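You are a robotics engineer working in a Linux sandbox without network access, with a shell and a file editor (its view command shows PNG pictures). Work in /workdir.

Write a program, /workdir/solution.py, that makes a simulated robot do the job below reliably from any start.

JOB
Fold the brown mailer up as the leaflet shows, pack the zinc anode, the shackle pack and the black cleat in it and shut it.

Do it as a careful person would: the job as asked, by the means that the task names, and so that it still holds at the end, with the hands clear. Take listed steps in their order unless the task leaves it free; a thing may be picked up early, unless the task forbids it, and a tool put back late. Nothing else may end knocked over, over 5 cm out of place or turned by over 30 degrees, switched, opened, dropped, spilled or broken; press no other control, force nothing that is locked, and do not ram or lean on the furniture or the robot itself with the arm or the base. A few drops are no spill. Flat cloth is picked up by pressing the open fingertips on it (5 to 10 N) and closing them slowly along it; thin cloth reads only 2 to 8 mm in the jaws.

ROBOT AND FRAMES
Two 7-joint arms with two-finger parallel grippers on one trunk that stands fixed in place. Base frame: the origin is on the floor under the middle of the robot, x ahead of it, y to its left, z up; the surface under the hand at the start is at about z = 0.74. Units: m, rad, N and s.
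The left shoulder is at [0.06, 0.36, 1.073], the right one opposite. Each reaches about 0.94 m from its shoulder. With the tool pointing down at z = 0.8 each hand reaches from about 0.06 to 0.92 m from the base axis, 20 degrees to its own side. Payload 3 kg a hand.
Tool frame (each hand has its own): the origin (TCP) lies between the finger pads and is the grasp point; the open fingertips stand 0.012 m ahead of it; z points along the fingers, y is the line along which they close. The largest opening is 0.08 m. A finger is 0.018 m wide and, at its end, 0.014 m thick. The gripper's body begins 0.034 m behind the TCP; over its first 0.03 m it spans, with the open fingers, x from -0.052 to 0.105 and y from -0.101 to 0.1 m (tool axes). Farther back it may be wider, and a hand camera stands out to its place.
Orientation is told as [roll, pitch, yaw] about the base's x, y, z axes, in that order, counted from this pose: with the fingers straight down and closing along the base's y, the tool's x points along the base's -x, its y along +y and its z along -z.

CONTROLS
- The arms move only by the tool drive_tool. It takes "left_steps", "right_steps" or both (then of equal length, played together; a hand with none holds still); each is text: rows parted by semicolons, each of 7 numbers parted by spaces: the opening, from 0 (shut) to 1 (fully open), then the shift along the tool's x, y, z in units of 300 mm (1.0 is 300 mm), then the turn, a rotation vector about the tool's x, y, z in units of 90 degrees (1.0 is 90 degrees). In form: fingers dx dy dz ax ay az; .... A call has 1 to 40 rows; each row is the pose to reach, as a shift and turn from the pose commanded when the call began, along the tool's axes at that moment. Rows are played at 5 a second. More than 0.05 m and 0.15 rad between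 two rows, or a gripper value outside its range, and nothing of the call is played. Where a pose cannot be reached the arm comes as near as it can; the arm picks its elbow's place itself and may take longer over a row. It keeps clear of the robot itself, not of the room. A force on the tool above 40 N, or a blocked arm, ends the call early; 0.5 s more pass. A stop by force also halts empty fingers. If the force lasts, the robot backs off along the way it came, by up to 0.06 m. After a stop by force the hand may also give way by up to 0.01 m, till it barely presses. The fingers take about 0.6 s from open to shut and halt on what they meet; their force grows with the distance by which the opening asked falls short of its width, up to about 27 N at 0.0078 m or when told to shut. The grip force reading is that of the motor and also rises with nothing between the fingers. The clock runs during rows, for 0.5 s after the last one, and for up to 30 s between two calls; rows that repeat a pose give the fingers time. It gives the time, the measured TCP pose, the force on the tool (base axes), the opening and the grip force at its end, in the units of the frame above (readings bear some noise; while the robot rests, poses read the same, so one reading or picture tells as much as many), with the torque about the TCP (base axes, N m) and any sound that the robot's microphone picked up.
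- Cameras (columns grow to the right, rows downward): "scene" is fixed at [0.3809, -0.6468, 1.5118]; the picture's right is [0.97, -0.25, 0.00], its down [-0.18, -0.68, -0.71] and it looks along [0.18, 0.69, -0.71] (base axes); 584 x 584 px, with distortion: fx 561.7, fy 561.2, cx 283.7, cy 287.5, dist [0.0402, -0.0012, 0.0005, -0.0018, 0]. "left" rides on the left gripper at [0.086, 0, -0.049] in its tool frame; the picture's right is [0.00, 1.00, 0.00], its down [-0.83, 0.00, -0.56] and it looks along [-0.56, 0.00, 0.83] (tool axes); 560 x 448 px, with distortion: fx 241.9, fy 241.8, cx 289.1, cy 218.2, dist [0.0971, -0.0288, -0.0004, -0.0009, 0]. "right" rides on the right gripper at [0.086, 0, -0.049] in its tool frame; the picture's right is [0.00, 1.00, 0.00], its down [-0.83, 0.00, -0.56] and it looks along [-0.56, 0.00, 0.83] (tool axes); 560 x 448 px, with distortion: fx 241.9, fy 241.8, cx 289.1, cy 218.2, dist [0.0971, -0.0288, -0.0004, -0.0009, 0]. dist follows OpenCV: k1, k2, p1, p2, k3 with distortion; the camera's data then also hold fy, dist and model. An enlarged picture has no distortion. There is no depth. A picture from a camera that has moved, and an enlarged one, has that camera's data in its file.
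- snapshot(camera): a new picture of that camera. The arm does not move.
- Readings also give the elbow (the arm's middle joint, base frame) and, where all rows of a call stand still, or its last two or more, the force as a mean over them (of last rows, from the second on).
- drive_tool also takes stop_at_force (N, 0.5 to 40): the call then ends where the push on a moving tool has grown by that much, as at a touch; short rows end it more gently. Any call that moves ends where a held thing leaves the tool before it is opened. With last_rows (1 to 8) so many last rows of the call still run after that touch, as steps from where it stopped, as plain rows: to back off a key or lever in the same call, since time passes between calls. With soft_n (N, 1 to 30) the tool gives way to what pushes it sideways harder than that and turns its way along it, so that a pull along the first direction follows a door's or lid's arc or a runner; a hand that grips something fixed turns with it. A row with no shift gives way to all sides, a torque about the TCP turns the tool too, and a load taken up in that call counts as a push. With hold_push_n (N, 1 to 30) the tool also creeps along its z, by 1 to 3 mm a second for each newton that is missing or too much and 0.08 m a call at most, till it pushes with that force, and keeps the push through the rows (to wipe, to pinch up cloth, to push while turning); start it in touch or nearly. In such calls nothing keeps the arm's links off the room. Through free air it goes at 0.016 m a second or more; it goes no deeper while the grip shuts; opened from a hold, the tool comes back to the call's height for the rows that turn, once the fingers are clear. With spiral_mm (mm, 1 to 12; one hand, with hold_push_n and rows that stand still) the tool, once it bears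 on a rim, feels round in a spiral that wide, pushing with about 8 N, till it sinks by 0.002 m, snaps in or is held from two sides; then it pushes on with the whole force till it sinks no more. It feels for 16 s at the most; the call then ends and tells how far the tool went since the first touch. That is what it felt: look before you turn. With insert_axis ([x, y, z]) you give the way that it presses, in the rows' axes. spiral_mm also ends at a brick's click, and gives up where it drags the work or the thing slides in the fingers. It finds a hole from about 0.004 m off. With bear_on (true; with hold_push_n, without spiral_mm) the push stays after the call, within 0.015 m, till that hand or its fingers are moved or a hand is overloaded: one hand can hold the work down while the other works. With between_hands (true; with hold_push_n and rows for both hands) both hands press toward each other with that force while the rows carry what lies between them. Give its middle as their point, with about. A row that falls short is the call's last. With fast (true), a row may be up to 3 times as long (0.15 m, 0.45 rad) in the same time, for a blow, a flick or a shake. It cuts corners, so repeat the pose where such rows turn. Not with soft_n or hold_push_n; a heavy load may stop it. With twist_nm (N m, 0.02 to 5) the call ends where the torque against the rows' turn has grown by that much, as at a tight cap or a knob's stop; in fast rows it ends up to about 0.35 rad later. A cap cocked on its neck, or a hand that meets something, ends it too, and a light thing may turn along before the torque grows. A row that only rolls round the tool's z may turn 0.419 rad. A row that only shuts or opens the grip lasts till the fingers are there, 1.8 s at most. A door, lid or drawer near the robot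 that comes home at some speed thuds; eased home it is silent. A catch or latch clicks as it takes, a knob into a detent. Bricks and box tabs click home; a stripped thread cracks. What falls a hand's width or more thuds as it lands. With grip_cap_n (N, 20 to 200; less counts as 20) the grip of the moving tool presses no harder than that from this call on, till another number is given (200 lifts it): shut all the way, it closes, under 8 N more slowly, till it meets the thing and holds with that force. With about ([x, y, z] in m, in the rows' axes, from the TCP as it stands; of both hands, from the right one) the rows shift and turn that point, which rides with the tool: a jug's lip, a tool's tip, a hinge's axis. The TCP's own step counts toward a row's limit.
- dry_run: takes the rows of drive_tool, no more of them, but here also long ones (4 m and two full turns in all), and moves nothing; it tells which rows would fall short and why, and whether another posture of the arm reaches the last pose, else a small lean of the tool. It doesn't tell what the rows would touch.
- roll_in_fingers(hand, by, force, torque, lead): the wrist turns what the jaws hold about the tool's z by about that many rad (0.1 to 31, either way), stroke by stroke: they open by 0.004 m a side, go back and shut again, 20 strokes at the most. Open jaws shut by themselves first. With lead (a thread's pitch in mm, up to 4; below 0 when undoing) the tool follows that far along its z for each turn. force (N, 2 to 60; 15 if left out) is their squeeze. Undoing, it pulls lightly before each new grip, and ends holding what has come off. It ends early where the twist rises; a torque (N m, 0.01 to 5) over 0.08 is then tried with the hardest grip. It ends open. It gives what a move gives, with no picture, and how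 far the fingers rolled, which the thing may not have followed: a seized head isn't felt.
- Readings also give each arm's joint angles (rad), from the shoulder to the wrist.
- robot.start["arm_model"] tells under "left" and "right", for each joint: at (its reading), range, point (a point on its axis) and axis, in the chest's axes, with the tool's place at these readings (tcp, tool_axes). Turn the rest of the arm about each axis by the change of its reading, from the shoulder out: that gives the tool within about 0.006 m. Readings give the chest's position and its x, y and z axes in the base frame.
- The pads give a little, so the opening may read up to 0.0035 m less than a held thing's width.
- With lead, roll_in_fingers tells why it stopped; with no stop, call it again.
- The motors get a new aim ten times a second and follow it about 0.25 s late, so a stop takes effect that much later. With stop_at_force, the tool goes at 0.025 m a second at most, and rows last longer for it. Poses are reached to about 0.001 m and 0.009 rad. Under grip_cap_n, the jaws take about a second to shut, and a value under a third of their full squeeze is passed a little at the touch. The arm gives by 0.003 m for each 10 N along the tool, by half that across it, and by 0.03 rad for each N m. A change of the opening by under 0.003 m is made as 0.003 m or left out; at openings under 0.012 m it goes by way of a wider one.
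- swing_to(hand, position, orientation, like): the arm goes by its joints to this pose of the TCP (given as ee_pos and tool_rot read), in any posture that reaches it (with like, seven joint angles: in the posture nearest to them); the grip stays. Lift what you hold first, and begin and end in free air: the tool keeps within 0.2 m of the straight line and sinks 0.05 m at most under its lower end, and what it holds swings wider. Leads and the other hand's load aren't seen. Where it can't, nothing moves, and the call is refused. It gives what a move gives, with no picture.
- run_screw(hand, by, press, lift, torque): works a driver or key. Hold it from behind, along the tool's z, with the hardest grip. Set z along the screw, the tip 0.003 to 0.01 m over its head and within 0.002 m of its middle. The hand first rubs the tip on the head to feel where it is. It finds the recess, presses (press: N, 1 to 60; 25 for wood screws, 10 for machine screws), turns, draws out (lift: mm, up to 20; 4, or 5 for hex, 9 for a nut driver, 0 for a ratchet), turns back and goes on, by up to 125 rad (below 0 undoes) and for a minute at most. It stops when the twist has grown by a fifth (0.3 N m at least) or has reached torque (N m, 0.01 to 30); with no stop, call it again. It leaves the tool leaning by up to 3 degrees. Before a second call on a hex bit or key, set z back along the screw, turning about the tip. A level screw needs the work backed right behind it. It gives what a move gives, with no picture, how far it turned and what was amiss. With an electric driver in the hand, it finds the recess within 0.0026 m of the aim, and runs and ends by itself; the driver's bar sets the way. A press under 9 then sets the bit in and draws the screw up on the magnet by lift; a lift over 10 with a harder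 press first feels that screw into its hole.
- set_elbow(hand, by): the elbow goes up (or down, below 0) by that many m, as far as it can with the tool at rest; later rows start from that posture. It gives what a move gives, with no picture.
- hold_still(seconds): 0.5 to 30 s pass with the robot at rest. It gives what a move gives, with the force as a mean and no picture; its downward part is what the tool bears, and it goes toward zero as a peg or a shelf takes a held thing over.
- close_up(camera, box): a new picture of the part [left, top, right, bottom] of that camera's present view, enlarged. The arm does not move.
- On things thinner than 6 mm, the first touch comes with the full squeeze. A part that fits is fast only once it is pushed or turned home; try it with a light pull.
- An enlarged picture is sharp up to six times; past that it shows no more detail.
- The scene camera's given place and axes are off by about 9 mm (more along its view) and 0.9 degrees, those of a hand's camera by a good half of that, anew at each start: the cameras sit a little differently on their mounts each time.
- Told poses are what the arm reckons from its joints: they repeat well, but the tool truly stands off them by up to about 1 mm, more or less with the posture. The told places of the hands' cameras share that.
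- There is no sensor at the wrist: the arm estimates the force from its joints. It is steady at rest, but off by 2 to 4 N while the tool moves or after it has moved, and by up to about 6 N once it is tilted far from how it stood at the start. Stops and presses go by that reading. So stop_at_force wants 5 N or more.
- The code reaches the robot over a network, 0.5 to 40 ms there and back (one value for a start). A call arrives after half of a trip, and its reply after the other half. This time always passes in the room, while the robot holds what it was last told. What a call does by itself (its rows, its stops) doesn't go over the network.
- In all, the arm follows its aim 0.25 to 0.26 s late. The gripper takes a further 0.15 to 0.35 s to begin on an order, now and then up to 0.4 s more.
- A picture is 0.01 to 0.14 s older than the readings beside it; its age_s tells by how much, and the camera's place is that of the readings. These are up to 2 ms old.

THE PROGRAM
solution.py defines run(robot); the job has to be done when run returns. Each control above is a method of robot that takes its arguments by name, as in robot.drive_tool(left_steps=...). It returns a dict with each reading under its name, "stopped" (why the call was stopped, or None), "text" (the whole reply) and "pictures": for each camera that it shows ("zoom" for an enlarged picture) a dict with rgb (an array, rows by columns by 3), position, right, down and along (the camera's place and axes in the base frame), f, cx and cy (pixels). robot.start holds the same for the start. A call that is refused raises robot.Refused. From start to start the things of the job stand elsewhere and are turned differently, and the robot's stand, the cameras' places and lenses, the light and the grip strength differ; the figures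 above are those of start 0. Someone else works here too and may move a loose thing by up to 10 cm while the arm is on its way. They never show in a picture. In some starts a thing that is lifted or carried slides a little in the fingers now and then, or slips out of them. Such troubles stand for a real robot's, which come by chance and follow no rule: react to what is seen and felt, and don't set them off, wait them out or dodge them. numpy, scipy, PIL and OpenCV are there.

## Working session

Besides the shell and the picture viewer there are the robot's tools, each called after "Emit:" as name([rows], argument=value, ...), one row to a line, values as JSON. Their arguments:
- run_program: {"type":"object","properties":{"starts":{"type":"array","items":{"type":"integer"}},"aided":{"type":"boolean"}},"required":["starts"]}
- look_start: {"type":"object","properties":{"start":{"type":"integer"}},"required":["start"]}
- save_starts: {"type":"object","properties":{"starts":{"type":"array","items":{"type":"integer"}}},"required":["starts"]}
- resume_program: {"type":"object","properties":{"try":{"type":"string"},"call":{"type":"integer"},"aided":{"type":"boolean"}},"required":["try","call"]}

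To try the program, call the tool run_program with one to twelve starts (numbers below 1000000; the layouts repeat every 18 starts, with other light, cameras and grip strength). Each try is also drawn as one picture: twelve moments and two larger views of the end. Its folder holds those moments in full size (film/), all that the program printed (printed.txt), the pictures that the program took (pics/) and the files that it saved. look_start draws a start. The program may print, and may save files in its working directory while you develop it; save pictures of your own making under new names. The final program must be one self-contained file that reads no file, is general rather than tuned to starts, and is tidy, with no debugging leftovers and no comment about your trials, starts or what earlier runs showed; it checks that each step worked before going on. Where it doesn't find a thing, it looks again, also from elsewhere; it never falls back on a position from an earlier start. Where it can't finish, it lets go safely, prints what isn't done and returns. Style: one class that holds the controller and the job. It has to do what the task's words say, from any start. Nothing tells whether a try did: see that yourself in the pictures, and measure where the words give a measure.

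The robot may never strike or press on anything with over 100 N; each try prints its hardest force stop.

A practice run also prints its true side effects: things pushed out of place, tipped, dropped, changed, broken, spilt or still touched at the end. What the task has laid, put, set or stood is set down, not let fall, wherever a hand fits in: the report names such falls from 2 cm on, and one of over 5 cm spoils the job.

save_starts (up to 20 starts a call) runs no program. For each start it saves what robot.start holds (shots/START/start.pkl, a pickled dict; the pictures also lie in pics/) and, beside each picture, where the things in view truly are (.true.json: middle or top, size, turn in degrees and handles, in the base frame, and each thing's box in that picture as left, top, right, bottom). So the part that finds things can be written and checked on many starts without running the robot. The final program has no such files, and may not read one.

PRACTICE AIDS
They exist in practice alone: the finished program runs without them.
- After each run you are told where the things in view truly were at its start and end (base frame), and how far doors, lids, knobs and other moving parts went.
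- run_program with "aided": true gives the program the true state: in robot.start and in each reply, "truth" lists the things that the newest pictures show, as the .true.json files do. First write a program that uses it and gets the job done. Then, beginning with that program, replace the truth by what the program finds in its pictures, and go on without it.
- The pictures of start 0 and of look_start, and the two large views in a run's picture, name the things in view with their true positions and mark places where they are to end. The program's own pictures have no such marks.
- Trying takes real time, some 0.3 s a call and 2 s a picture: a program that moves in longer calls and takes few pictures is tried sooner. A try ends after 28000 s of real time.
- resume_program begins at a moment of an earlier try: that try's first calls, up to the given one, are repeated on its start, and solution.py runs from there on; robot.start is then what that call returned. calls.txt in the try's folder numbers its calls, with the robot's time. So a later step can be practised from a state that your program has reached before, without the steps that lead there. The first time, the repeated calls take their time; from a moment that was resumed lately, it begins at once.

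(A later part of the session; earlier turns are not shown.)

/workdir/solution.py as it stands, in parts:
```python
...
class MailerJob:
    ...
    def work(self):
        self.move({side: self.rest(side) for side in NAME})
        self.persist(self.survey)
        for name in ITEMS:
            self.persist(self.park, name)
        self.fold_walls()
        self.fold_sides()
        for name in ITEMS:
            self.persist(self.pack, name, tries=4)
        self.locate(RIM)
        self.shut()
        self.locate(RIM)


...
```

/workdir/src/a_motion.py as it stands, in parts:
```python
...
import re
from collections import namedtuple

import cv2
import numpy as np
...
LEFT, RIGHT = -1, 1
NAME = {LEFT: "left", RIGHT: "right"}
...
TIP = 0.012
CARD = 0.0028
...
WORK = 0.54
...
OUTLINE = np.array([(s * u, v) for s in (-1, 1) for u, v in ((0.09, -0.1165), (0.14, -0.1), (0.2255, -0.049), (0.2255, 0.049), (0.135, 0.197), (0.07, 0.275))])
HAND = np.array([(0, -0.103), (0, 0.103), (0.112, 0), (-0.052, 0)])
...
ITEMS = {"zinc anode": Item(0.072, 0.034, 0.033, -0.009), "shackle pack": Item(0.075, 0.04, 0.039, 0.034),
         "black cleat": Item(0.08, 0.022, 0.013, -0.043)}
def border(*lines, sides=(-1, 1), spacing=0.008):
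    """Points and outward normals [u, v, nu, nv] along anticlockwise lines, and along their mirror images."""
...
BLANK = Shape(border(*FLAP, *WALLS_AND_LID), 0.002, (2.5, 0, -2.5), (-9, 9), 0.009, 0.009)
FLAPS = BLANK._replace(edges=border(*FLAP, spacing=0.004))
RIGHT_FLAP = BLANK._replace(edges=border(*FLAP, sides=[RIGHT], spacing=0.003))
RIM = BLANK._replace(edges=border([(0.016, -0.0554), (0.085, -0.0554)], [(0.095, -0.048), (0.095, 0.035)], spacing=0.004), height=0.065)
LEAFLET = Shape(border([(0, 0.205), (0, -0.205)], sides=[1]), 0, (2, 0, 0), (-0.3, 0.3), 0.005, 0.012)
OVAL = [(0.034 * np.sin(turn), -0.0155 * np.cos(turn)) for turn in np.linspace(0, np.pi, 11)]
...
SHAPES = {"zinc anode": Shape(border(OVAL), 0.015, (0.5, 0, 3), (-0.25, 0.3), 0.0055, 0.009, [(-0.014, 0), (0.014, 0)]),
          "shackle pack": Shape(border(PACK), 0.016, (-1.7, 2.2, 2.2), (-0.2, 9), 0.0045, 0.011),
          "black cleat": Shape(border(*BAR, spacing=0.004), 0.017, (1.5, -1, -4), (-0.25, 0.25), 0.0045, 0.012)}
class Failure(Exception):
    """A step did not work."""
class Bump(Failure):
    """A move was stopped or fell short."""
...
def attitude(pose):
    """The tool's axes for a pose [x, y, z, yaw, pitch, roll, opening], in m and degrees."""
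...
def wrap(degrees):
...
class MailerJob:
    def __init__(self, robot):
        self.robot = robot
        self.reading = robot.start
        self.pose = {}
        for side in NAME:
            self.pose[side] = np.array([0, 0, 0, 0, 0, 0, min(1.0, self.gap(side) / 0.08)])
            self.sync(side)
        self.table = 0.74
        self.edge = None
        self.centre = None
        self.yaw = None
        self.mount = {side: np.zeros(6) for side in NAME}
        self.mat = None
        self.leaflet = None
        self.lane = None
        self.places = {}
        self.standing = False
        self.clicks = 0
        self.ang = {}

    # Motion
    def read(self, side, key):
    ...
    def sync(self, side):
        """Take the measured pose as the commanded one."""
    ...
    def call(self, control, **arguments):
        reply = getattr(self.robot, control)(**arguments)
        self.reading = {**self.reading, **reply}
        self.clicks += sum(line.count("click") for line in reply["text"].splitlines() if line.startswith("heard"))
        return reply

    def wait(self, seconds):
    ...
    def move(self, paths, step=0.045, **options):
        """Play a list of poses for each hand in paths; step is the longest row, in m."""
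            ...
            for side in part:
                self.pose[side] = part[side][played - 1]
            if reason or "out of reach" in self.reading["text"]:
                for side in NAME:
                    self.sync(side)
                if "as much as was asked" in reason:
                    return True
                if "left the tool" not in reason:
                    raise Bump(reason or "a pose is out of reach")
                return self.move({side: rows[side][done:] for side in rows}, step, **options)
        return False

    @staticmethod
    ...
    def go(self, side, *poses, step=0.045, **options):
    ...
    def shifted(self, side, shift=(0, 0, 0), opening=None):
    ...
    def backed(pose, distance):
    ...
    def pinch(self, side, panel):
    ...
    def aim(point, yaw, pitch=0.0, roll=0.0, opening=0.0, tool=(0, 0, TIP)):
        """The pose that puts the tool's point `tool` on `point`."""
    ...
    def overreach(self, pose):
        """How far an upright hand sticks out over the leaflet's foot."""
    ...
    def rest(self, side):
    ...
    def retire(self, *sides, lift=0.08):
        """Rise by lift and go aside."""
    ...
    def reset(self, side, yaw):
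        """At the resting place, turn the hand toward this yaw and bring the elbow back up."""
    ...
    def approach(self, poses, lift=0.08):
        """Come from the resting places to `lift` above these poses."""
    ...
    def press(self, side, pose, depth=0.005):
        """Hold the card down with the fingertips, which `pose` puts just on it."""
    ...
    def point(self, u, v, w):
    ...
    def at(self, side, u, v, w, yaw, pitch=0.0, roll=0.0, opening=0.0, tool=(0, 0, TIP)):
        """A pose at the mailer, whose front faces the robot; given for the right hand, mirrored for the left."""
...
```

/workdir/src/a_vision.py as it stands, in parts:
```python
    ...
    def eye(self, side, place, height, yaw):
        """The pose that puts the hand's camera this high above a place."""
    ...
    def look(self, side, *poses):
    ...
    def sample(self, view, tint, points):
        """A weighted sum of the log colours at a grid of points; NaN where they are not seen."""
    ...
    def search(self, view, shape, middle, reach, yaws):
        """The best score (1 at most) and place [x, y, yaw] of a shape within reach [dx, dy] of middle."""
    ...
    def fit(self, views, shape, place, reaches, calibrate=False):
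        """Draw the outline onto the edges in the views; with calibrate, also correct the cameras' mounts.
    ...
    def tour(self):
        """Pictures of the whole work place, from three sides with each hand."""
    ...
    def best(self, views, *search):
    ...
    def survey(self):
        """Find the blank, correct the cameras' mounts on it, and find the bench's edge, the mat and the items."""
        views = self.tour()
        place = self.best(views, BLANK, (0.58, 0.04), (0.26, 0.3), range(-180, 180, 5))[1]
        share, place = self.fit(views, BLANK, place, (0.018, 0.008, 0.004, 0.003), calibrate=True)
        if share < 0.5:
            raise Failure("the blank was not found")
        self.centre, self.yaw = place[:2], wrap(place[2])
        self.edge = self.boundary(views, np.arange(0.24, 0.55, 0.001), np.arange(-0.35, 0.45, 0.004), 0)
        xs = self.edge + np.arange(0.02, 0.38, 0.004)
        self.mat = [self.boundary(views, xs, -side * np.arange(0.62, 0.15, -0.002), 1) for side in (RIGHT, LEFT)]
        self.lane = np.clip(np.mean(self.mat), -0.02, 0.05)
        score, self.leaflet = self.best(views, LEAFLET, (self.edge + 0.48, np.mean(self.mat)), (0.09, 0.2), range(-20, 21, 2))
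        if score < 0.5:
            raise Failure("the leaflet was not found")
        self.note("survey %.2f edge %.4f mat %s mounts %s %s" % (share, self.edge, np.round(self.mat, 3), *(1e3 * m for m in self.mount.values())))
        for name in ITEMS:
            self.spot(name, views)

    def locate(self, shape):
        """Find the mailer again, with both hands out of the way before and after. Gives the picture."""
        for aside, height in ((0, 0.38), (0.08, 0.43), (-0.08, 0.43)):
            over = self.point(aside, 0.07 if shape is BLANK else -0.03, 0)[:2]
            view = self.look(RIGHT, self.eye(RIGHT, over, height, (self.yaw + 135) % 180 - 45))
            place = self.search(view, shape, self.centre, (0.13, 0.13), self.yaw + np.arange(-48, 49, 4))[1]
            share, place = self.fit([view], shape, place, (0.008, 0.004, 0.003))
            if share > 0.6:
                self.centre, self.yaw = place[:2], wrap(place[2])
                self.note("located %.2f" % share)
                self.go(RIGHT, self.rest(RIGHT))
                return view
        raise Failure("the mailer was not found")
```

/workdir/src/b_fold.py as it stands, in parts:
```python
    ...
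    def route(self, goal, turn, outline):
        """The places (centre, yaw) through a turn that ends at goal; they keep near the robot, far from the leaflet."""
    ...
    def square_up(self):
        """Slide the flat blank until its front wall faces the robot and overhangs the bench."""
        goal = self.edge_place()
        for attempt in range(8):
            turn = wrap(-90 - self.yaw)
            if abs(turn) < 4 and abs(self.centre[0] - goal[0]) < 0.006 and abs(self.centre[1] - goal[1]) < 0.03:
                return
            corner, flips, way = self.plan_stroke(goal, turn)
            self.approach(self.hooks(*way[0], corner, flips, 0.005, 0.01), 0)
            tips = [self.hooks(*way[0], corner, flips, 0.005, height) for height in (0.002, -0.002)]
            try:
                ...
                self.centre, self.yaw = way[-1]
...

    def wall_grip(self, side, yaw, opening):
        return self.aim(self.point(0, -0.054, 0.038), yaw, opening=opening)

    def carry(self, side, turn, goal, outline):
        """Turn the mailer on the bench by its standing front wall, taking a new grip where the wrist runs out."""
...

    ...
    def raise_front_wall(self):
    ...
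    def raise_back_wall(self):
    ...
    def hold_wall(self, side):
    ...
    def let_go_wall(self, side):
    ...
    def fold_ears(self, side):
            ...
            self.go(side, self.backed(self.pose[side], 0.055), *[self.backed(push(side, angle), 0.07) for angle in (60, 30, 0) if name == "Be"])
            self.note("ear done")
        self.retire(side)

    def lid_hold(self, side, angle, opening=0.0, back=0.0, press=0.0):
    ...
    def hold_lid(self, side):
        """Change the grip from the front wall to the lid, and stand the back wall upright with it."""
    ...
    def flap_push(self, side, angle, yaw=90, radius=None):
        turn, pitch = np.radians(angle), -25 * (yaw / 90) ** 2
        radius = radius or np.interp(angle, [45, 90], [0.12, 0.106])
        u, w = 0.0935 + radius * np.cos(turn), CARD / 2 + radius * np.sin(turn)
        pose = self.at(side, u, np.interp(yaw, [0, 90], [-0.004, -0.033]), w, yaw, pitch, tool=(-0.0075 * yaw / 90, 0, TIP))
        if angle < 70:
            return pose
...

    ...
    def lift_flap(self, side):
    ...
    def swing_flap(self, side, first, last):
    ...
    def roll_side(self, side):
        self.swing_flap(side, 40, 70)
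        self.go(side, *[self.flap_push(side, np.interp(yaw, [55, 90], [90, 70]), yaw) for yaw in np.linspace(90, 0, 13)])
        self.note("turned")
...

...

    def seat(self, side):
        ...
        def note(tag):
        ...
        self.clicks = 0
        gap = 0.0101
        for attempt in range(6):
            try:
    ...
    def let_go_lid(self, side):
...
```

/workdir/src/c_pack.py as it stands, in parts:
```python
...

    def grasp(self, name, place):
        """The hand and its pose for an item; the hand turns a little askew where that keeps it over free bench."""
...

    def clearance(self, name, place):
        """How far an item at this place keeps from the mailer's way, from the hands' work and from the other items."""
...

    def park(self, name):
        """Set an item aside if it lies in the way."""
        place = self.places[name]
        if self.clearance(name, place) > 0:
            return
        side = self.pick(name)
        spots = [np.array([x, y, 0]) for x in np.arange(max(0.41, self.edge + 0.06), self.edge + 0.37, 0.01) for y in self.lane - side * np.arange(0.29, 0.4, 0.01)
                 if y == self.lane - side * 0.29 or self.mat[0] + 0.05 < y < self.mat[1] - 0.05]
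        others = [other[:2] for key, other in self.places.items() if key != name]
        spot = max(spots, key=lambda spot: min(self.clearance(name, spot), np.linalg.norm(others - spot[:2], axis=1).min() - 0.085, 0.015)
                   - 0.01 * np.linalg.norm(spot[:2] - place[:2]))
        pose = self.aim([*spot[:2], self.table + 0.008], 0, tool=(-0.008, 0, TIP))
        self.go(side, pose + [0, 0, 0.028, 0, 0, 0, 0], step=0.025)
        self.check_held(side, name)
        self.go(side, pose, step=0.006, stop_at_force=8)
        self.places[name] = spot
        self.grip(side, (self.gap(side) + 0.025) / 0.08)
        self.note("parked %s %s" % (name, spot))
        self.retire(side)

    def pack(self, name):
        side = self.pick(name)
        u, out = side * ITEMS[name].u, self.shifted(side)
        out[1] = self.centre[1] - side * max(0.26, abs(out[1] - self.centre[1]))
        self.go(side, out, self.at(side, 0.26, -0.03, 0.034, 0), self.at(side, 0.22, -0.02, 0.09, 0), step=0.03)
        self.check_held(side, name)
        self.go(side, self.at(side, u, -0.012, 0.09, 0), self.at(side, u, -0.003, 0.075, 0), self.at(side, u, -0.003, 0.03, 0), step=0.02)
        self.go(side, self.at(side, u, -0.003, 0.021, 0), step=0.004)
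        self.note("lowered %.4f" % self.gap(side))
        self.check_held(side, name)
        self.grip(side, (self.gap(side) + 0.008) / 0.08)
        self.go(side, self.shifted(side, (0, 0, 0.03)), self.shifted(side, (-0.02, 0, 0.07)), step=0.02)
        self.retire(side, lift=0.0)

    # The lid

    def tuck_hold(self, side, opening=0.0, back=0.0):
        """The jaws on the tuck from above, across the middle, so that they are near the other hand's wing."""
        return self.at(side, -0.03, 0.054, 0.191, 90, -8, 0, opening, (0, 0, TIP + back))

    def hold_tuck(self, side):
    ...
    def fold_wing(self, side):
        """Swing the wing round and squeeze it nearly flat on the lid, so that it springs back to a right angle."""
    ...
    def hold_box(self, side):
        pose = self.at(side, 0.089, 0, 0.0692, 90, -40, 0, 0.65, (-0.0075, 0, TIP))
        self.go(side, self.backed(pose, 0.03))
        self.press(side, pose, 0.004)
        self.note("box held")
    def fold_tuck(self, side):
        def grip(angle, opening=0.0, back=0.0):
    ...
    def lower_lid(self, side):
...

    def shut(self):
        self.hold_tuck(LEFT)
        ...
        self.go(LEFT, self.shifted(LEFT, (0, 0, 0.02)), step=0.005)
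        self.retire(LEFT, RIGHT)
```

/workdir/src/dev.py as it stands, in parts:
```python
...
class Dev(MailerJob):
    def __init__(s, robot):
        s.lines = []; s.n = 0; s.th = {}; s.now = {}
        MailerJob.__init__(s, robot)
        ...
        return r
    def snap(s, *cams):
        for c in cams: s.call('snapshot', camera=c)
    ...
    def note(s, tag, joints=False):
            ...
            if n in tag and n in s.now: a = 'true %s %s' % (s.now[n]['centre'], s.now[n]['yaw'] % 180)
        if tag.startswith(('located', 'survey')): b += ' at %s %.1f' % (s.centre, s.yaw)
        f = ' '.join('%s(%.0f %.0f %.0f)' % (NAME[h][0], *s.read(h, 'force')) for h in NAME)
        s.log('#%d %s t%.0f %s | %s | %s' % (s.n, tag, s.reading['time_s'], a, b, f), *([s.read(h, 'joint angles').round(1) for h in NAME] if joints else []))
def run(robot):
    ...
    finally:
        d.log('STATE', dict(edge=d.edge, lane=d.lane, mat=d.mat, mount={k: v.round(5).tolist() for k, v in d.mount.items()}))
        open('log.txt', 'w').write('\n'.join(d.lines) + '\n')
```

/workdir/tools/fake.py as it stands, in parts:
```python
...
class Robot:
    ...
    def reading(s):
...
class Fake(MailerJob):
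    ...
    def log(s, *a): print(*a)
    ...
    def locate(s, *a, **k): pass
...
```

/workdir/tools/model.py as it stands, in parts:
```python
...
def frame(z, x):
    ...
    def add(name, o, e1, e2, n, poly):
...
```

```bash
cd /workdir; cp -r src old/src_1330; python3 - <<'E'
import re
def sub(path, pairs):
    s=open(path).read()
    for a,b in pairs:
        assert s.count(a)==1, (path, a[:70], s.count(a))
        s=s.replace(a,b)
    open(path,'w').write(s)

sub('src/a_motion.py', [
("from collections import namedtuple\n", "from collections import namedtuple\nfrom contextlib import suppress\n"),
("RIM = BLANK._replace(edges=border([(0.016, -0.0554), (0.085, -0.0554)], [(0.095, -0.048), (0.095, 0.035)], spacing=0.004), height=0.065)\n",
 "WALL_TOPS = [[(0.016, -0.0535), (0.085, -0.0535)], [(0.095, -0.048), (0.095, 0.035)]]\n"
 "RIM = BLANK._replace(edges=border(*WALL_TOPS, spacing=0.004), height=0.065)\n"
 "LEFT_RIM = RIM._replace(edges=RIM.edges[RIM.edges[:, 2] < 0.5])\n"),
("""        self.standing = False
""", """        self.shape = BLANK
        self.standing = False
        self.seen = None, None
        self.parked = set()
        self.held = None
        self.contents = None
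"""),
("""        reply = getattr(self.robot, control)(**arguments)
""", """        try:
            reply = getattr(self.robot, control)(**arguments)
        except self.robot.Refused as refusal:
            raise Bump(str(refusal)) from refusal
"""),
("""                    raise Bump(reason or "a pose is out of reach")
""", """                    raise Bump(reason or "a pose is out of reach")
                if any(f"{NAME[side]} hand" in reason and self.pose[side][6] == 0 and self.gap(side) < 0.0008 for side in NAME):
                    raise Failure("something slipped out of the jaws")
"""),
])

s=open('src/a_vision.py').read()
s=s[:s.index("    def locate(self, shape):")]+'''    def locate(self):
        """Find the mailer again, with both hands out of the way before and after. Gives the picture."""
        if self.seen[0] == self.reading["time_s"]:
            return self.seen[1]
        for aside, height in ((0, 0.38), (0, 0.39), (0.08, 0.43), (-0.08, 0.43), (0, 0.38)):
            over = np.minimum(self.point(aside, 0.07 if self.shape is BLANK else -0.03, 0)[:2], (0.6, 0.1))
            view = self.look(RIGHT, self.eye(RIGHT, over, height, (self.yaw + 135) % 180 - 45))
            place = self.search(view, self.shape, self.centre, (0.13, 0.13), self.yaw + np.arange(-48, 49, 4))[1]
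            share, place = self.fit([view], self.shape, place, (0.008, 0.004, 0.003))
            if share < 0.6:
                self.note("not located %.2f" % share)
                continue
            moved = np.linalg.norm(place[:2] - self.centre)
            self.centre, self.yaw = place[:2], wrap(place[2])
            self.note("located %.2f" % share)
            if moved < 0.04:
                self.go(RIGHT, self.rest(RIGHT))
                self.seen = self.reading["time_s"], view
                return view
        raise Failure("the mailer was not found")

    def patch(self, us, vs, w):
        """A grid of points of the mailer's frame."""
        return np.array([[self.point(u, v, w) for u in us] for v in vs])

    def shows_card(self, view, us, vs, w):
        """Whether brown card is what the view shows at most of these points of the mailer's frame."""
        brownness = self.sample(view, (1, 0, -1), self.patch(us, vs, w))
        self.note("card %s" % brownness.ravel().round(2))
        return np.sum(brownness > 0.27) > np.sum(brownness < 0.27)
'''
open('src/a_vision.py','w').write(s)

sub('src/b_fold.py', [
("""        for attempt in range(8):
            turn = wrap(-90 - self.yaw)
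""", """        for attempt in range(8):
            self.locate()
            turn = wrap(-90 - self.yaw)
"""),
("""            self.retire(LEFT, RIGHT)
            self.locate(BLANK)
""", """            self.retire(LEFT, RIGHT)
"""),
("""        turn, pitch = np.radians(angle), -25 * (yaw / 90) ** 2
        radius = radius or np.interp(angle, [45, 90], [0.12, 0.106])
        u, w = 0.0935 + radius * np.cos(turn), CARD / 2 + radius * np.sin(turn)
        pose = self.at(side, u, np.interp(yaw, [0, 90], [-0.004, -0.033]), w, yaw, pitch, tool=(-0.0075 * yaw / 90, 0, TIP))
""", '''        """The shut fingers under a side flap; as it rises, they make way for the lid's wing."""
        turn, pitch = np.radians(angle), np.interp(angle, [4, 20, 45, 65], [-25, -38, -38, -25]) * (yaw / 90) ** 2
        radius = radius or np.interp(angle, [4, 20, 65, 90], [0.124, 0.116, 0.114, 0.106])
        u, w = 0.0935 + radius * np.cos(turn), CARD / 2 + radius * np.sin(turn)
        v = np.interp(yaw, [0, 90], [-0.004, np.interp(angle, [4, 28, 45, 62], [-0.026, -0.006, -0.01, -0.033])])
        pose = self.at(side, u, v, w, yaw, pitch, tool=(-0.0075 * yaw / 90, 0, TIP))
'''),
("""        self.swing_flap(side, 40, 70)
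""", """        self.clicks = 0
        self.swing_flap(side, 40, 70)
"""),
("""        self.clicks = 0
        gap = 0.0101
""", """        gap = 0.0101
"""),
("""            self.note("ear done")
        self.retire(side)
""", """            self.note("ear done")
"""),
])
s=open('src/b_fold.py').read()
a=s.index("    def carry(self"); b=s.index("    # Walls")
s=s[:a]+'''    def carry(self, side, turn, goal):
        """Slide and turn the mailer on the bench by its standing front wall, as far as the wrist goes with one grip."""
        options = [self.yaw + 180 * k for k in range(-3, 4)]
        options = [(np.clip(side * (yaw + turn), -62, 228) * side - yaw, yaw) for yaw in options if -66 <= side * yaw <= 232]
        part, yaw = max(options, key=lambda option: abs(option[0]) - 0.001 * abs(side * option[1] - 90))
        self.approach({side: self.wall_grip(yaw, 0.6)})
        self.go(side, self.wall_grip(yaw, 0.6), step=0.02)
        self.pinch(side, "front wall")
        path, first = [], self.yaw
        for centre, turned in self.route(goal, turn, OUTLINE[[2, 3, 8, 9] if self.standing else [2, 3, 4, 5, 8, 9, 10, 11]])[1:]:
            if abs(turned - first) < abs(part) + 0.1:
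                self.centre, self.yaw = centre, turned
                path.append(self.wall_grip(yaw + turned - first, 0))
        self.go(side, *path, step=0.016)
        self.grip(side, 0.6)
        self.note("carried")
        self.retire(side)

    def settle(self, side=RIGHT, yaw=-90, x=WORK):
        """Find the mailer and bring it to where the next step needs it."""
        goal = np.array([x, self.lane])
        for attempt in range(5):
            self.locate()
            turn = wrap(yaw - self.yaw)
            if abs(turn) < 5 and (np.abs(self.centre - goal) < (0.009, 0.02)).all():
                return
            self.carry(side, turn, goal)
        raise Failure("the mailer could not be slid into place")

'''+s[b:]
s=s.replace("def wall_grip(self, side, yaw, opening):","def wall_grip(self, yaw, opening):")
open('src/b_fold.py','w').write(s)

s=open('src/c_pack.py').read()
a=s.index("    def grasp(self"); b=s.index("    def clearance(")
s=s[:a]+'''    def cramped(self, pose):
        """How far an upright hand reaches in over the standing mailer."""
        x, y = (HAND @ attitude(pose)[:2, :2].T + pose[:2] - self.centre).T
        return np.minimum(0.15 - np.abs(y), 0.09 - np.abs(x)).max() if self.standing else -1

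    def grasp(self, name, place):
        """The hand and its pose for an item; the hand turns a little askew where that keeps it over free bench."""
        side = LEFT if place[1] > (self.centre[1] if self.standing else self.lane) else RIGHT
        options = []
        for askew, flip in itertools.product((0, -15, 15, -28, 28), range(-3, 4)):
            pose = self.aim([*place[:2], self.table + 0.007], place[2] + askew + 180 * flip, opening=(ITEMS[name].width + 0.036) / 0.08, tool=(-0.008, 0, TIP))
            y = HAND @ attitude(pose)[1, :2] + pose[1]
            crowding = max(0, 3 * (self.overreach(pose) + 0.005), y.max() - self.mat[1] - 0.1, self.mat[0] - 0.1 - y.min(), self.cramped(pose))
            if -75 <= side * pose[3] <= 185:
                options.append((crowding + abs(askew) * 0.0003 + abs(pose[3] - side * 40) * 0.00001, pose))
        return side, min(options, key=lambda option: option[0])[1]

    def find(self, name):
        """Look at an item from right above, and search the bench if it is gone. The hand stays over it."""
        shape, busy = SHAPES[name], None
        for attempt in range(5):
            expected = self.places[name]
            side, pose = self.grasp(name, expected)
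            if busy != side:
                if busy:
                    self.retire(busy, lift=0)
                self.reset(side, pose[3])
            height = 0.34 if self.standing and abs(expected[1] - self.centre[1]) < 0.25 else 0.29
            view = self.look(side, self.eye(side, expected[:2], height, pose[3] if expected[0] < 0.66 else side * 90))
            score, place = self.search(view, shape, expected[:2], (0.13, 0.13), range(0, 180, 6))
            busy = side
            if score < (0.68 if attempt else 0.8):
                self.note("not found %s %.2f %s" % (name, score, place))
                self.retire(side, lift=0)
                self.spot(name, self.tour())
                busy = None
                continue
            self.places[name] = place = self.fit([view], shape, place, (0.005, 0.003))[1]
            self.note("found %s %.2f %s" % (name, score, place))
            if np.linalg.norm(place[:2] - expected[:2]) < 0.035 and self.grasp(name, place)[0] == side:
                return self.grasp(name, place)
        raise Failure(f"the {name} was not found")

    def check_held(self):
        side, name = self.held
        if self.gap(side) < 0.006:
            raise Failure(f"the {name} is not in the jaws")

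    def pick(self, name):
        """Take an item and raise it a little; where it lies too near the standing mailer, slide the mailer away first."""
        side, pose = self.find(name)
        if self.cramped(pose) > 0:
            self.retire(side, lift=0)
            self.carry(side, wrap(-90 - self.yaw), np.array([WORK, self.places[name][1] + side * 0.27]))
            self.locate()
            side, pose = self.find(name)
        self.go(side, pose + [0, 0, 0.12, 0, 0, 0, 0], pose + [0, 0, 0.04, 0, 0, 0, 0], pose + [0, 0, 0.018, 0, 0, 0, 0])
        if self.go(side, pose, step=0.005, stop_at_force=12):
            self.go(side, self.shifted(side, (0, 0, 0.003)))
        self.grip(side, 0)
        self.note("gripped %.4f" % self.gap(side))
        if not -0.004 < self.gap(side) - ITEMS[name].held < 0.005:
            raise Failure(f"the {name} was missed")
        self.held = side, name
        self.go(side, self.shifted(side, (0, 0, 0.028)), step=0.012)
        self.check_held()
        return side

    def let_go(self, room):
        """Open the jaws by room, and remember where the item is."""
        side, name = self.held
        self.held, self.places[name] = None, np.r_[self.pose[side][:2], self.pose[side][3] % 180]
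        self.grip(side, min(1.0, (self.gap(side) + room) / 0.08))

    def set_down(self):
        """Lower the held item till it touches, and let go."""
        side = self.held[0]
        if self.gap(side) > 0.006:
            self.go(side, self.shifted(side, (0, 0, self.table + 0.008 + TIP - self.pose[side][2])), step=0.006, stop_at_force=8)
        self.let_go(0.025)

'''+s[b:]
a=s.index("    def park(self"); b=s.index("    # The lid")
s=s[:a]+'''    def park(self, name):
        """Set an item aside."""
        side = self.pick(name)
        spots = [np.array([x, y, 0]) for x in np.arange(max(0.41, self.edge + 0.06), self.edge + 0.37, 0.01) for y in self.lane - side * np.arange(0.29, 0.4, 0.01)
                 if y == self.lane - side * 0.29 or self.mat[0] + 0.05 < y < self.mat[1] - 0.05]
        others = [other[:2] for key, other in self.places.items() if key != name]
        spot = max(spots, key=lambda spot: min(self.clearance(name, spot), np.linalg.norm(others - spot[:2], axis=1).min() - 0.085, 0.015)
                   - 0.01 * np.linalg.norm(spot[:2] - self.places[name][:2]))
        self.go(side, self.aim([*spot[:2], self.table + 0.036], 0, tool=(-0.008, 0, TIP)), step=0.025)
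        self.check_held()
        self.set_down()
        self.note("parked %s %s" % (name, spot))
        self.retire(side)

    def clear_way(self):
        """Set aside the items that lie in the way of the folding, also those that have been moved there since."""
        view = self.locate()
        for name in ITEMS:
            score, place = self.search(view, SHAPES[name], self.places[name][:2], (0.12, 0.12), range(0, 180, 10))
            if score > 0.85 and np.linalg.norm(place[:2] - self.places[name][:2]) > 0.025:
                self.note("MOVED %s %.2f %s" % (name, score, place))
                self.places[name] = place
                self.parked.discard(name)
        for name in ITEMS:
            if name not in self.parked and self.clearance(name, self.places[name]) < 0:
                self.park(name)
            self.parked.add(name)

    def gained(self):
        """Whether something has come into the mailer since the last look into it."""
        view, floor = self.locate(), self.patch(np.arange(-0.08, 0.081, 0.002), np.arange(-0.05, 0.051, 0.002), 0.015)
        before, self.contents = self.contents, np.array([self.sample(view, tint, floor) for tint in np.eye(3)])
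        if before is None:
            return False
        changed = cv2.erode(np.uint8(np.abs(self.contents - before).max(axis=0) > 0.4), np.ones((3, 3), np.uint8))
        self.note("gained %d" % changed.sum())
        return changed.sum() > 40

    def pack(self, name):
        if self.gained() and np.linalg.norm(self.places[name][:2] - self.centre) < 0.14:
            return
        side = self.pick(name)
        u, out = side * ITEMS[name].u, self.shifted(side)
        out[1] = self.centre[1] - side * max(0.26, abs(out[1] - self.centre[1]))
        way = [self.shifted(side), out, self.at(side, 0.26, -0.03, 0.034, 0), self.at(side, 0.22, -0.02, 0.09, 0),
               self.at(side, u, -0.012, 0.09, 0), self.at(side, u, -0.003, 0.08, 0)]
        self.go(side, *way[1:], step=0.025)
        self.go(side, self.at(side, u, -0.003, 0.021, 0), step=0.005, stop_at_force=10)
        self.note("lowered %.4f %.4f" % (self.gap(side), self.pose[side][2] - self.table - TIP))
        self.check_held()
        if self.pose[side][2] - TIP > self.table + 0.05:
            self.go(side, *way[::-1], step=0.025)
            raise Failure(f"the {name} met the mailer's rim")
        self.let_go(0.008)
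        self.go(side, self.at(side, u, -0.003, 0.06, 0, opening=self.pose[side][6]), self.at(side, u, -0.023, 0.095, 0, opening=self.pose[side][6]), step=0.02)
        self.retire(side, lift=0)
        if not self.gained():
            raise Failure(f"the {name} is not in the mailer")

'''+s[b:]
s=s[:s.index("    def shut(self):")].rstrip()+"\n"
s=s.replace("""        self.go(side, self.backed(pose, 0.03))
        self.press(side, pose, 0.004)""","""        self.approach({side: self.backed(pose, 0.04)}, 0.0)
        self.press(side, pose, 0.004)""")
open('src/c_pack.py','w').write(s)
E
cat > src/c_run.py <<'E'

    # The steps: each one finds the mailer first and ends with a check

    def front_wall(self):
        self.shape = BLANK
        self.square_up()
        self.raise_front_wall()
        self.shape = FLAPS
        if self.shows_card(self.locate(), np.linspace(-0.07, 0.07, 5), [-0.088], 0):
            raise Failure("the front wall did not stay up")

    def back_wall(self):
        self.settle(LEFT, 70, max(self.edge + 0.135, min(self.edge + 0.246, WORK)))
        self.raise_back_wall()
        if not self.shows_card(self.locate(), [-0.125, -0.118, 0.118, 0.125], [0.075, 0.085], 0.115):
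            raise Failure("the back wall did not stay up")
        self.standing = True

    def ears(self, side):
        self.settle()
        self.hold_wall(-side)
        self.fold_ears(side)
        view = self.look(side, self.at(side, 0.2, 0, 0.16, 90))
        self.retire(side, lift=0)
        self.let_go_wall(-side)
        if any(self.shows_card(view, side * np.array([0.082, 0.087, 0.092]), [v, 1.05 * v], 0) for v in (-0.068, 0.072)):
            raise Failure("an ear did not stay turned in")

    def left_side(self):
        self.settle()
        self.hold_wall(RIGHT)
        self.shape = RIGHT_FLAP
        self.lift_flap(LEFT)
        self.swing_flap(LEFT, 40, 90)
        self.wait(2)
        self.swing_flap(LEFT, 85, 38)
        self.hold_lid(RIGHT)
        self.roll_side(LEFT)
        self.let_go_lid(RIGHT)

    def right_side(self):
        self.settle()
        self.hold_wall(LEFT)
        self.shape = LEFT_RIM
        self.lift_flap(RIGHT)
        self.roll_side(RIGHT)
        self.let_go_wall(LEFT)
        self.shape = RIM

    def wing(self, side):
        self.settle()
        self.hold_tuck(-side)
        self.fold_wing(side)
        self.grip(-side, 0.6)
        self.go(-side, self.tuck_hold(-side, 0.6, 0.05), step=0.025)
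        self.retire(LEFT, RIGHT, lift=0)
        if self.shows_card(self.locate(), side * np.array([0.108, 0.114, 0.12]), [0.052, 0.056], 0.125):
            raise Failure("a wing of the lid did not stay folded")

    def lid(self):
        self.locate()
        self.hold_tuck(RIGHT)
        self.hold_box(LEFT)
        self.fold_tuck(RIGHT)
        self.lower_lid(RIGHT)
        self.go(LEFT, self.shifted(LEFT, (0, 0, 0.02)), step=0.005)
        self.retire(LEFT, RIGHT)
        above = self.locate()
        aslant = self.look(RIGHT, self.at(RIGHT, 0.14, 0, 0.27, 90, -10))
        self.retire(RIGHT, lift=0)
        if self.shows_card(aslant, [-0.08], [-0.04, -0.035, -0.03], 0.087) or any(self.shows_card(above, [u], [-0.03, -0.015, 0], 0.066) for u in (-0.107, 0.107)):
            raise Failure("the lid did not stay shut")

    # The job

    def release(self):
        """Set down and let go of everything, and bring both hands to their resting places."""
        for side in NAME:
            self.sync(side)
        with suppress(Failure):
            if self.held:
                self.set_down()
        self.held = None
        for side in NAME:
            if np.linalg.norm(self.pose[side][:3] - self.rest(side)[:3]) < 0.01:
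                continue
            with suppress(Failure):
                self.grip(side, min(1.0, (self.gap(side) + 0.025) / 0.08))
                self.sync(side)
                self.go(side, self.backed(self.pose[side], 0.06), step=0.015)
            try:
                self.retire(side, lift=0.03)
            except Failure:
                with suppress(Failure):
                    self.go(side, self.shifted(side, (0, 0, self.table + 0.3 - self.pose[side][2])))
                    self.reset(side, side * 60)

    def persist(self, step, *arguments):
        """Do a step, and begin it anew with free hands if it fails."""
        for tries_left in range(3, -1, -1):
            try:
                return step(*arguments)
            except Failure as failure:
                self.note("RETRY %s" % failure)
                self.release()
                if not tries_left:
                    raise

    def steps(self):
        return [("find the mailer and the items", self.survey),
                ("raise the front wall", self.front_wall),
                ("raise the back wall", self.back_wall),
                ("turn in the right ears", self.ears, RIGHT),
                ("turn in the left ears", self.ears, LEFT),
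                ("lock the left side", self.left_side),
                ("lock the right side", self.right_side),
                *[(f"pack the {name}", self.pack, name) for name in ITEMS],
                ("fold the right wing", self.wing, RIGHT),
                ("fold the left wing", self.wing, LEFT),
                ("shut the lid", self.lid)]

    def work(self, first=0, last=99):
        steps = self.steps()
        for index, (title, step, *arguments) in enumerate(steps):
            if not first <= index <= last: continue  # dev
            self.note("STEP %d %s" % (index, title))
            try:
                if self.places and self.shape is not RIM:
                    self.persist(self.clear_way)
                self.persist(step, *arguments)
            except Failure as failure:
                print(f"Stopped, because {failure}. Not done: {'; '.join(step[0] for step in steps[index:])}.")
                self.note("FAILED %s" % failure)
                return
        print("The mailer is folded, packed and shut.")
E
python3 - <<'E'
s=open('/workdir/src/a_vision.py').read()
a='''        views = self.tour()
        place = self.best(views, BLANK'''
assert a in s
s=s.replace(a,'''        self.move({side: self.rest(side) for side in NAME})
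'''+a)
open('/workdir/src/a_vision.py','w').write(s)
s=open('/workdir/src/dev.py').read()
s=s.replace("""        d.log('STATE', dict(edge=d.edge, lane=d.lane, mat=d.mat, mount={k: v.round(5).tolist() for k, v in d.mount.items()}))
""","")
s=s.replace("""        f = ' '.join('%s(%.0f""","""        if tag.startswith(('STEP', 'FAILED')) and s.edge: s.states.append('#%d %s\\n%s' % (s.n, tag, s.state()))
        f = ' '.join('%s(%.0f""")
s=s.replace("s.lines = [];","s.lines = []; s.states = [];")
s=s.replace("""    def snap(s, *cams):""","""    def state(s):
        L = lambda a: np.round(np.array(a, float), 5).tolist()
        return dict(edge=L(s.edge), lane=L(s.lane), mat=L(s.mat), leaflet=L(s.leaflet), centre=L(s.centre), yaw=L(s.yaw), standing=s.standing, parked=list(s.parked),
                    shape=[k for k, v in globals().items() if v is s.shape][0], mount={k: L(v) for k, v in s.mount.items()}, places={k: L(v) for k, v in s.places.items()})
    def load(s, states):
        for st in states:
            if all(abs(s.reading['time_s'] - t) < 3 for t in [st['t']]): break
        for k, v in st.items():
            setattr(s, k, {a: np.array(b) for a, b in v.items()} if isinstance(v, dict) else globals()[v] if k == 'shape' else set(v) if k == 'parked' else np.array(v) if isinstance(v, list) else v)
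        for h in NAME:
            s.pose[h][3] = h * ((h * s.pose[h][3] + 110) % 360 - 110)
    def snap(s, *cams):""")
s=s.replace("return dict(edge=L(s.edge),","return dict(t=s.reading['time_s'], edge=L(s.edge),")
s=s.replace("""        open('log.txt', 'w')""","""        open('states.txt', 'w').write('\\n'.join(d.states) + '\\n')
        open('log.txt', 'w')""")
s=s.replace("if tag.startswith(('located', 'survey'))","if tag.startswith(('located', 'survey', 'carried'))")
open('/workdir/src/dev.py','w').write(s)
E
cat tools/fake.py; cat tools/sim.py
```

```text
"""Offline stand-in: runs the job's motion code on the kinematic model and lists near misses."""
import sys, glob; sys.path.insert(0, '/workdir/tools')
import numpy as np, pickle, traceback
import model
from model import ARM, world, panels, panel_pts, cKDTree, T
from scipy.spatial.transform import Rotation as Rot
ns = {}
exec(''.join(open(f).read() for f in sorted(glob.glob('/workdir/src/[a-c]_*.py'))), ns)
globals().update({k: v for k, v in ns.items() if not k.startswith('__')})
np.set_printoptions(precision=3, suppress=True, linewidth=200)
H = ('left', 'right'); PULL = 0.0
class Robot:
    class Refused(Exception): pass
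    def __init__(s):
        s.q = {'left': np.array([0.0, -0.19, 0.084, 2.271, 0.017, 1.059, 0.073]), 'right': np.array([0.281, -0.215, 0.119, 2.327, 0.03, 1.03, 0.38])}
        s.cmd = {h: ARM[h].fk(s.q[h])[:2] + (1.0,) for h in H}; s.t = 0; s.n = 0; s.job = None; s.quiet = False; s.lim = 0.003; s.fing = False
        s.start = s.reading()
    def reading(s):
        r = dict(stopped=None, text='', time_s=s.t)
        for h in H:
            p, R, g = s.cmd[h]
            r.update({h + '_ee_pos': p, h + '_tool_rot': Rot.from_matrix(R @ model.R0).as_euler('xyz'), h + '_finger_gap': max(0.08 * g, 0.002), h + '_force': np.zeros(3), h + '_joint angles': s.q[h], h + '_gripper_force': 0})
        return r
    def hold_still(s, seconds): s.t += seconds; s.n += 1; return s.reading()
    def swing_to(s, hand, position, orientation, like):
        R = Rot.from_euler('xyz', orientation).as_matrix() @ model.R0; s.n += 1; s.t += 2
        s.q[hand], e = ARM[hand].ik(np.array(position), R, like, 30, pull=0); assert e < 0.001
        s.cmd[hand] = np.array(position), R, s.cmd[hand][2]
        return s.reading()
    def drive_tool(s, left_steps=None, right_steps=None, **kw):
        s.n += 1
        rows = {h: np.array([[float(x) for x in r.split()] for r in t.split(';')]) for h, t in zip(H, (left_steps, right_steps)) if t}
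        first = dict(s.cmd); worst = {}; N = len(next(iter(rows.values()))); assert N <= 40
        def flag(k, v, i):
            if k not in worst or v < worst[k][0]: worst[k] = (v, i)
        j = s.job; trees = {}
        if not s.quiet and j.centre is not None:
            c = np.r_[j.centre, 0.74]; M = spin(j.yaw)
            if getattr(j, 'solid', True): trees = {n: cKDTree(panel_pts(p, 0.003) @ M.T + c) for n, p in panels(j.ang).items()}
        for i in range(N):
            for h in rows:
                r = rows[h][i]; p0, Ra, _ = first[h]
                p, R = p0 + Ra @ r[1:4] * 0.3, Ra @ Rot.from_rotvec(r[4:] * np.pi / 2).as_matrix()
                assert np.linalg.norm(p - s.cmd[h][0]) <= 0.0501 and Rot.from_matrix(R.T @ s.cmd[h][1]).magnitude() <= 0.1501
                s.cmd[h] = p, R, r[0]
                s.q[h], e = ARM[h].ik(p, R, s.q[h], 30, pull=PULL)
                if s.quiet: continue
                if e > 0.001: flag(h[0] + '.IK', -e, i)
                m = np.minimum(s.q[h] - ARM[h].rng[:, 0], ARM[h].rng[:, 1] - s.q[h])
                if m.min() < 0.04: flag(h[0] + '.j%d' % (m.argmin() + 1), m.min(), i)
                w = ARM[h].fk(s.q[h])[2][5]; d = np.linalg.norm(w - ARM[h].pt[1])
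                if d < 0.255: flag(h[0] + '.own', d, i)
            if s.quiet or (i % 2 and i != N - 1): continue
            W = {h: world(h, *s.cmd[h], s.q[h]) for h in H}
            tr = cKDTree(np.concatenate(list(W['right'].values()))); rn = [k for k, P in W['right'].items() for _ in P]
            for k, P in W['left'].items():
                d, ix = tr.query(P[::2], distance_upper_bound=0.03)
                if d.min() < 0.015: flag('ARMS l.%s/r.%s' % (k, rn[ix[d.argmin()]]), d.min(), i)
            for h in rows:
                for k, P in W[h].items():
                    m = P[:, 0] > j.edge
                    if m.any() and k != 'tip' and P[m, 2].min() < 0.746: flag('%s.%s-table' % (h[0], k), P[m, 2].min() - 0.74, i)
                    d = np.hypot(np.maximum(P[:, 0] - 0.17, 0), np.maximum(P[:, 2] - 0.74, 0)).min()
                    if d < 0.012: flag('%s.%s-stand' % (h[0], k), d, i)
                    m = P[:, 2] < 1.08
                    if m.any():
                        L = j.leaflet if j.leaflet is not None else [j.edge + 0.41, 0, 0]
                        d = (L[0] - np.tan(np.radians(L[2])) * np.clip(P[m, 1] - L[1], -0.21, 0.21) + 0.35 * (P[m, 2] - 0.74) - P[m, 0]).min()
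                        if d < 0.015: flag('%s.%s-leaflet' % (h[0], k), d, i)
                    if P[:, 2].min() < 1.05:
                        for n, t in trees.items():
                            d = t.query(P, distance_upper_bound=s.lim + T)[0].min() - T / 2
                            if d < s.lim and k != 'tip' and (k != 'fing' or s.fing): flag('%s.%s-%s' % (h[0], k, n), d, i)
        s.t += 0.2 * N + 0.5
        if worst:
            st = [f'{f.name}:{f.lineno}' for f in traceback.extract_stack() if f.filename == '<string>' and f.name not in ('call', 'move', 'go')]
            print('#%d %s (%d rows):' % (s.n, '>'.join(x.split(':')[0] for x in st[-2:]), N), ', '.join('%s %.0f@%d' % (k, 1e3 * v, i) for k, (v, i) in worst.items()))
        return s.reading()
class Fake(MailerJob):
    def __init__(s, edge=0.375, lane=0.02):
        MailerJob.__init__(s, Robot()); s.robot.job = s; s.edge, s.lane = edge, lane
        if not hasattr(s, 'ang'): s.ang = {}
    def note(s, tag, joints=False): pass
    def log(s, *a): print(*a)
    def snap(s, *a): pass
    def locate(s, *a, **k): pass
    def draw(s, name):
        r = s.robot
        return model.draw({h: world(h, *r.cmd[h], r.q[h]) for h in H}, np.r_[s.centre, 0.74], spin(s.yaw), s.ang, name)
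def sweep(d, side, steps, lim=0.008, tag=''):
    """steps: (label, pose, angles); lists the least clearance of each pair over the steps"""
    r = d.robot; worst = {}
    for label, pose, ang in steps:
        r.quiet = True; d.go(side, pose); r.quiet = False; d.ang.update(ang)
        W = {h: world(h, *r.cmd[h], r.q[h]) for h in H}; h = NAME[side]
        c = np.r_[d.centre, 0.74]; M = spin(d.yaw) @ getattr(d, 'tilt', np.eye(3))
        found = {}
        m = np.minimum(r.q[h] - ARM[h].rng[:, 0], ARM[h].rng[:, 1] - r.q[h])
        if m.min() < 0.15: found['j%d' % (m.argmin() + 1)] = m.min()
        if np.linalg.norm(ARM[h].fk(r.q[h])[0] - r.cmd[h][0]) > 0.001: found['IK'] = 0
        for n, p in panels(d.ang).items():
            t = cKDTree(panel_pts(p) @ M.T + c + getattr(d, 'up', 0))
            for k, P in W[h].items():
                dd = t.query(P, distance_upper_bound=lim + T)[0].min() - T / 2
                if dd < lim: found[k + '-' + n] = dd
        o = W[NAME[-side]]; t = cKDTree(np.concatenate(list(o.values()))); on = [k for k, P in o.items() for _ in P]
        for k, P in W[h].items():
            dd, ix = t.query(P, distance_upper_bound=0.03)
            if dd.min() < 0.02: found['ARMS %s/%s' % (k, on[ix[dd.argmin()]])] = dd.min()
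            if P[:, 2].min() < 0.74 + lim: found[k + '-table'] = P[:, 2].min() - 0.74
        for k, v in found.items():
            if k not in worst or v < worst[k][0]: worst[k] = v, label
    print(tag, ', '.join('%s %.0f@%s' % (k, 1e3 * v, l) for k, (v, l) in worst.items()))
import sys; sys.path.insert(0,'/workdir/tools')
from vis import *
EDGE=dict(enumerate([.378,.428,.378,.278,.328,.328,.328,.378,.328,.328,.378,.328,.428,.378,.428,.378,.428,.328]))
MID=dict(enumerate([-.04,-.04,.06,-.04,.01,.01,.06,.11,-.04,.06,.01,.01,.01,.06,.06,.01,-.04,.01]))
LEAF=[(.493,.046,-2),(.496,.042,4),(.47,.02,8),(.506,.023,-2),(.499,-.107,-4),(.448,-.104,2),(.448,-.101,10),(.474,.101,-6),(.451,-.042,12),(.483,.058,-6),(.506,.062,0),(.474,-.085,6),(.496,-.013,4),(.483,.007,0),(.49,-.068,-8),(.493,-.013,2),(.48,0,0),(.48,0,0)]
class Sim(Fake):
    def __init__(s,k):
        Fake.__init__(s,EDGE[k],np.clip(MID[k],-0.02,0.05)); s.k=k; s.mat=[MID[k]-0.368,MID[k]+0.368]; s.holding=None; s.T=T=truth(k); s.seen={}
        s.centre=np.array(T['brown mailer']['centre'][:2]); s.yaw=T['brown mailer']['yaw']
        s.places={n:np.array(T[n]['centre'][:2]+[T[n]['yaw']%180]) for n in ITEMS}
        s.leaflet=np.array(LEAF[k])+[s.edge,MID[k],0]
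    def survey(s): s.robot.quiet=True; s.tour(); s.robot.quiet=False
    def look(s,side,*p): s.go(side,*p,p[-1],p[-1]); return {}
    def search(s,view,shape,middle,reach,yaws):
        for n in ITEMS:
            if shape is SHAPES[n]: return 1,s.places[n]
        return 1,np.r_[s.centre,s.yaw]
    def fit(s,views,shape,place,*a,**k): return 1,place
    locate=MailerJob.locate
    def check_held(s,side,name): pass
    def pick(s,name): s.holding=name; return MailerJob.pick(s,name)
    def park(s,name):
        p=s.places[name].copy(); MailerJob.park(s,name); s.holding=None
        if (p!=s.places[name]).any(): print('parked',name,p,s.places[name],'clear %.3f'%s.clearance(name,s.places[name]))
    def pack(s,name): MailerJob.pack(s,name); s.holding=None; del s.places[name]
    def call(s,control,**kw):
        r=MailerJob.call(s,control,**kw); s.clicks=2
        if s.robot.quiet or control!='drive_tool': return r
        fn='>'.join([f.name for f in traceback.extract_stack() if f.filename=='<string>' and f.name not in ('call','move','go')][-2:])
        for h in H:
            if h+'_steps' not in kw: continue
            for k,P in world(h,*s.robot.cmd[h],s.robot.q[h]).items():
                if P[:,2].min()>0.83: continue
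                obs=[(n,p,np.r_[ITEMS[n][:2],0.034]/2) for n,p in s.places.items() if n!=s.holding]
                obs+=[('cup',np.array([s.edge+0.327,s.mat[1]+0.07,0]),np.array([0.018,0.018,0.05])),('rack',np.array([s.edge+0.327,s.mat[1]+0.22,0]),np.array([0.01,0.1,0.06]))]
                for n,p,half in obs:
                    dd=np.linalg.norm(np.maximum(np.abs((P-[p[0],p[1],0.74])@spin(p[2]))-half,0),axis=1).min()
                    if dd<(0.003 if n=='cup' else 0.006): print('#%d %s: %s.%s-%s %.0f'%(s.robot.n,fn,h[0],k,n,dd*1e3))
        return r
    def wait(s,t): MailerJob.wait(s,t)
    def route(s,goal,turn,outline):
        r=MailerJob.route(s,goal,turn,outline)
        if traceback.extract_stack()[-2].name!='clearance':
            for n,p in s.places.items():
                C=np.multiply([(-1,-1),(1,-1),(1,1),(-1,1),(0,0)],ITEMS[n][:2])/2@spin(p[2])[:2,:2].T+p[:2]
                m=min(-cv2.pointPolygonTest(cv2.convexHull(np.float32(outline@spin(y)[:2,:2].T+c)),tuple(q),True) for c,y in r for q in C)
                if m<0.008: print('route hits',n,'%.0f'%(m*1e3))
            m=max((outline@spin(y)[0,:2]).max()+c[0] for c,y in r)-s.edge
            if m>0.4: print('route reaches edge+%.3f'%m)
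        return r
    def swing_flap(s,side,a,b): s.ang['LR'[side>0]+'ow']=b; MailerJob.swing_flap(s,side,a,b)
    def seat(s,side):
        s.ang.update({'LR'[side>0]+k:v for k,v in (('ow',90),('wt',90),('iw',90))}); MailerJob.seat(s,side)
if __name__=='__main__':
    for k in map(int,sys.argv[2:]):
        print('=====',k); d=Sim(k)
        try:
            if sys.argv[1]=='all': d.work()
            else:
                d.solid=sys.argv[1]=='walls'
                d.move({side:d.rest(side) for side in NAME})
                for n in ITEMS: d.park(n)
                d.fold_walls()
                if sys.argv[1]=='pack':
                    d.ang.update({a+k:90 for a in 'LR' for k in ('ow','wt','iw','Fe','Be')},Fw=90,Bw=90)
                    for n in ITEMS: d.pack(n)
        except Failure as e: print('FAIL',e)
        print('t %.0f'%d.robot.t)
```

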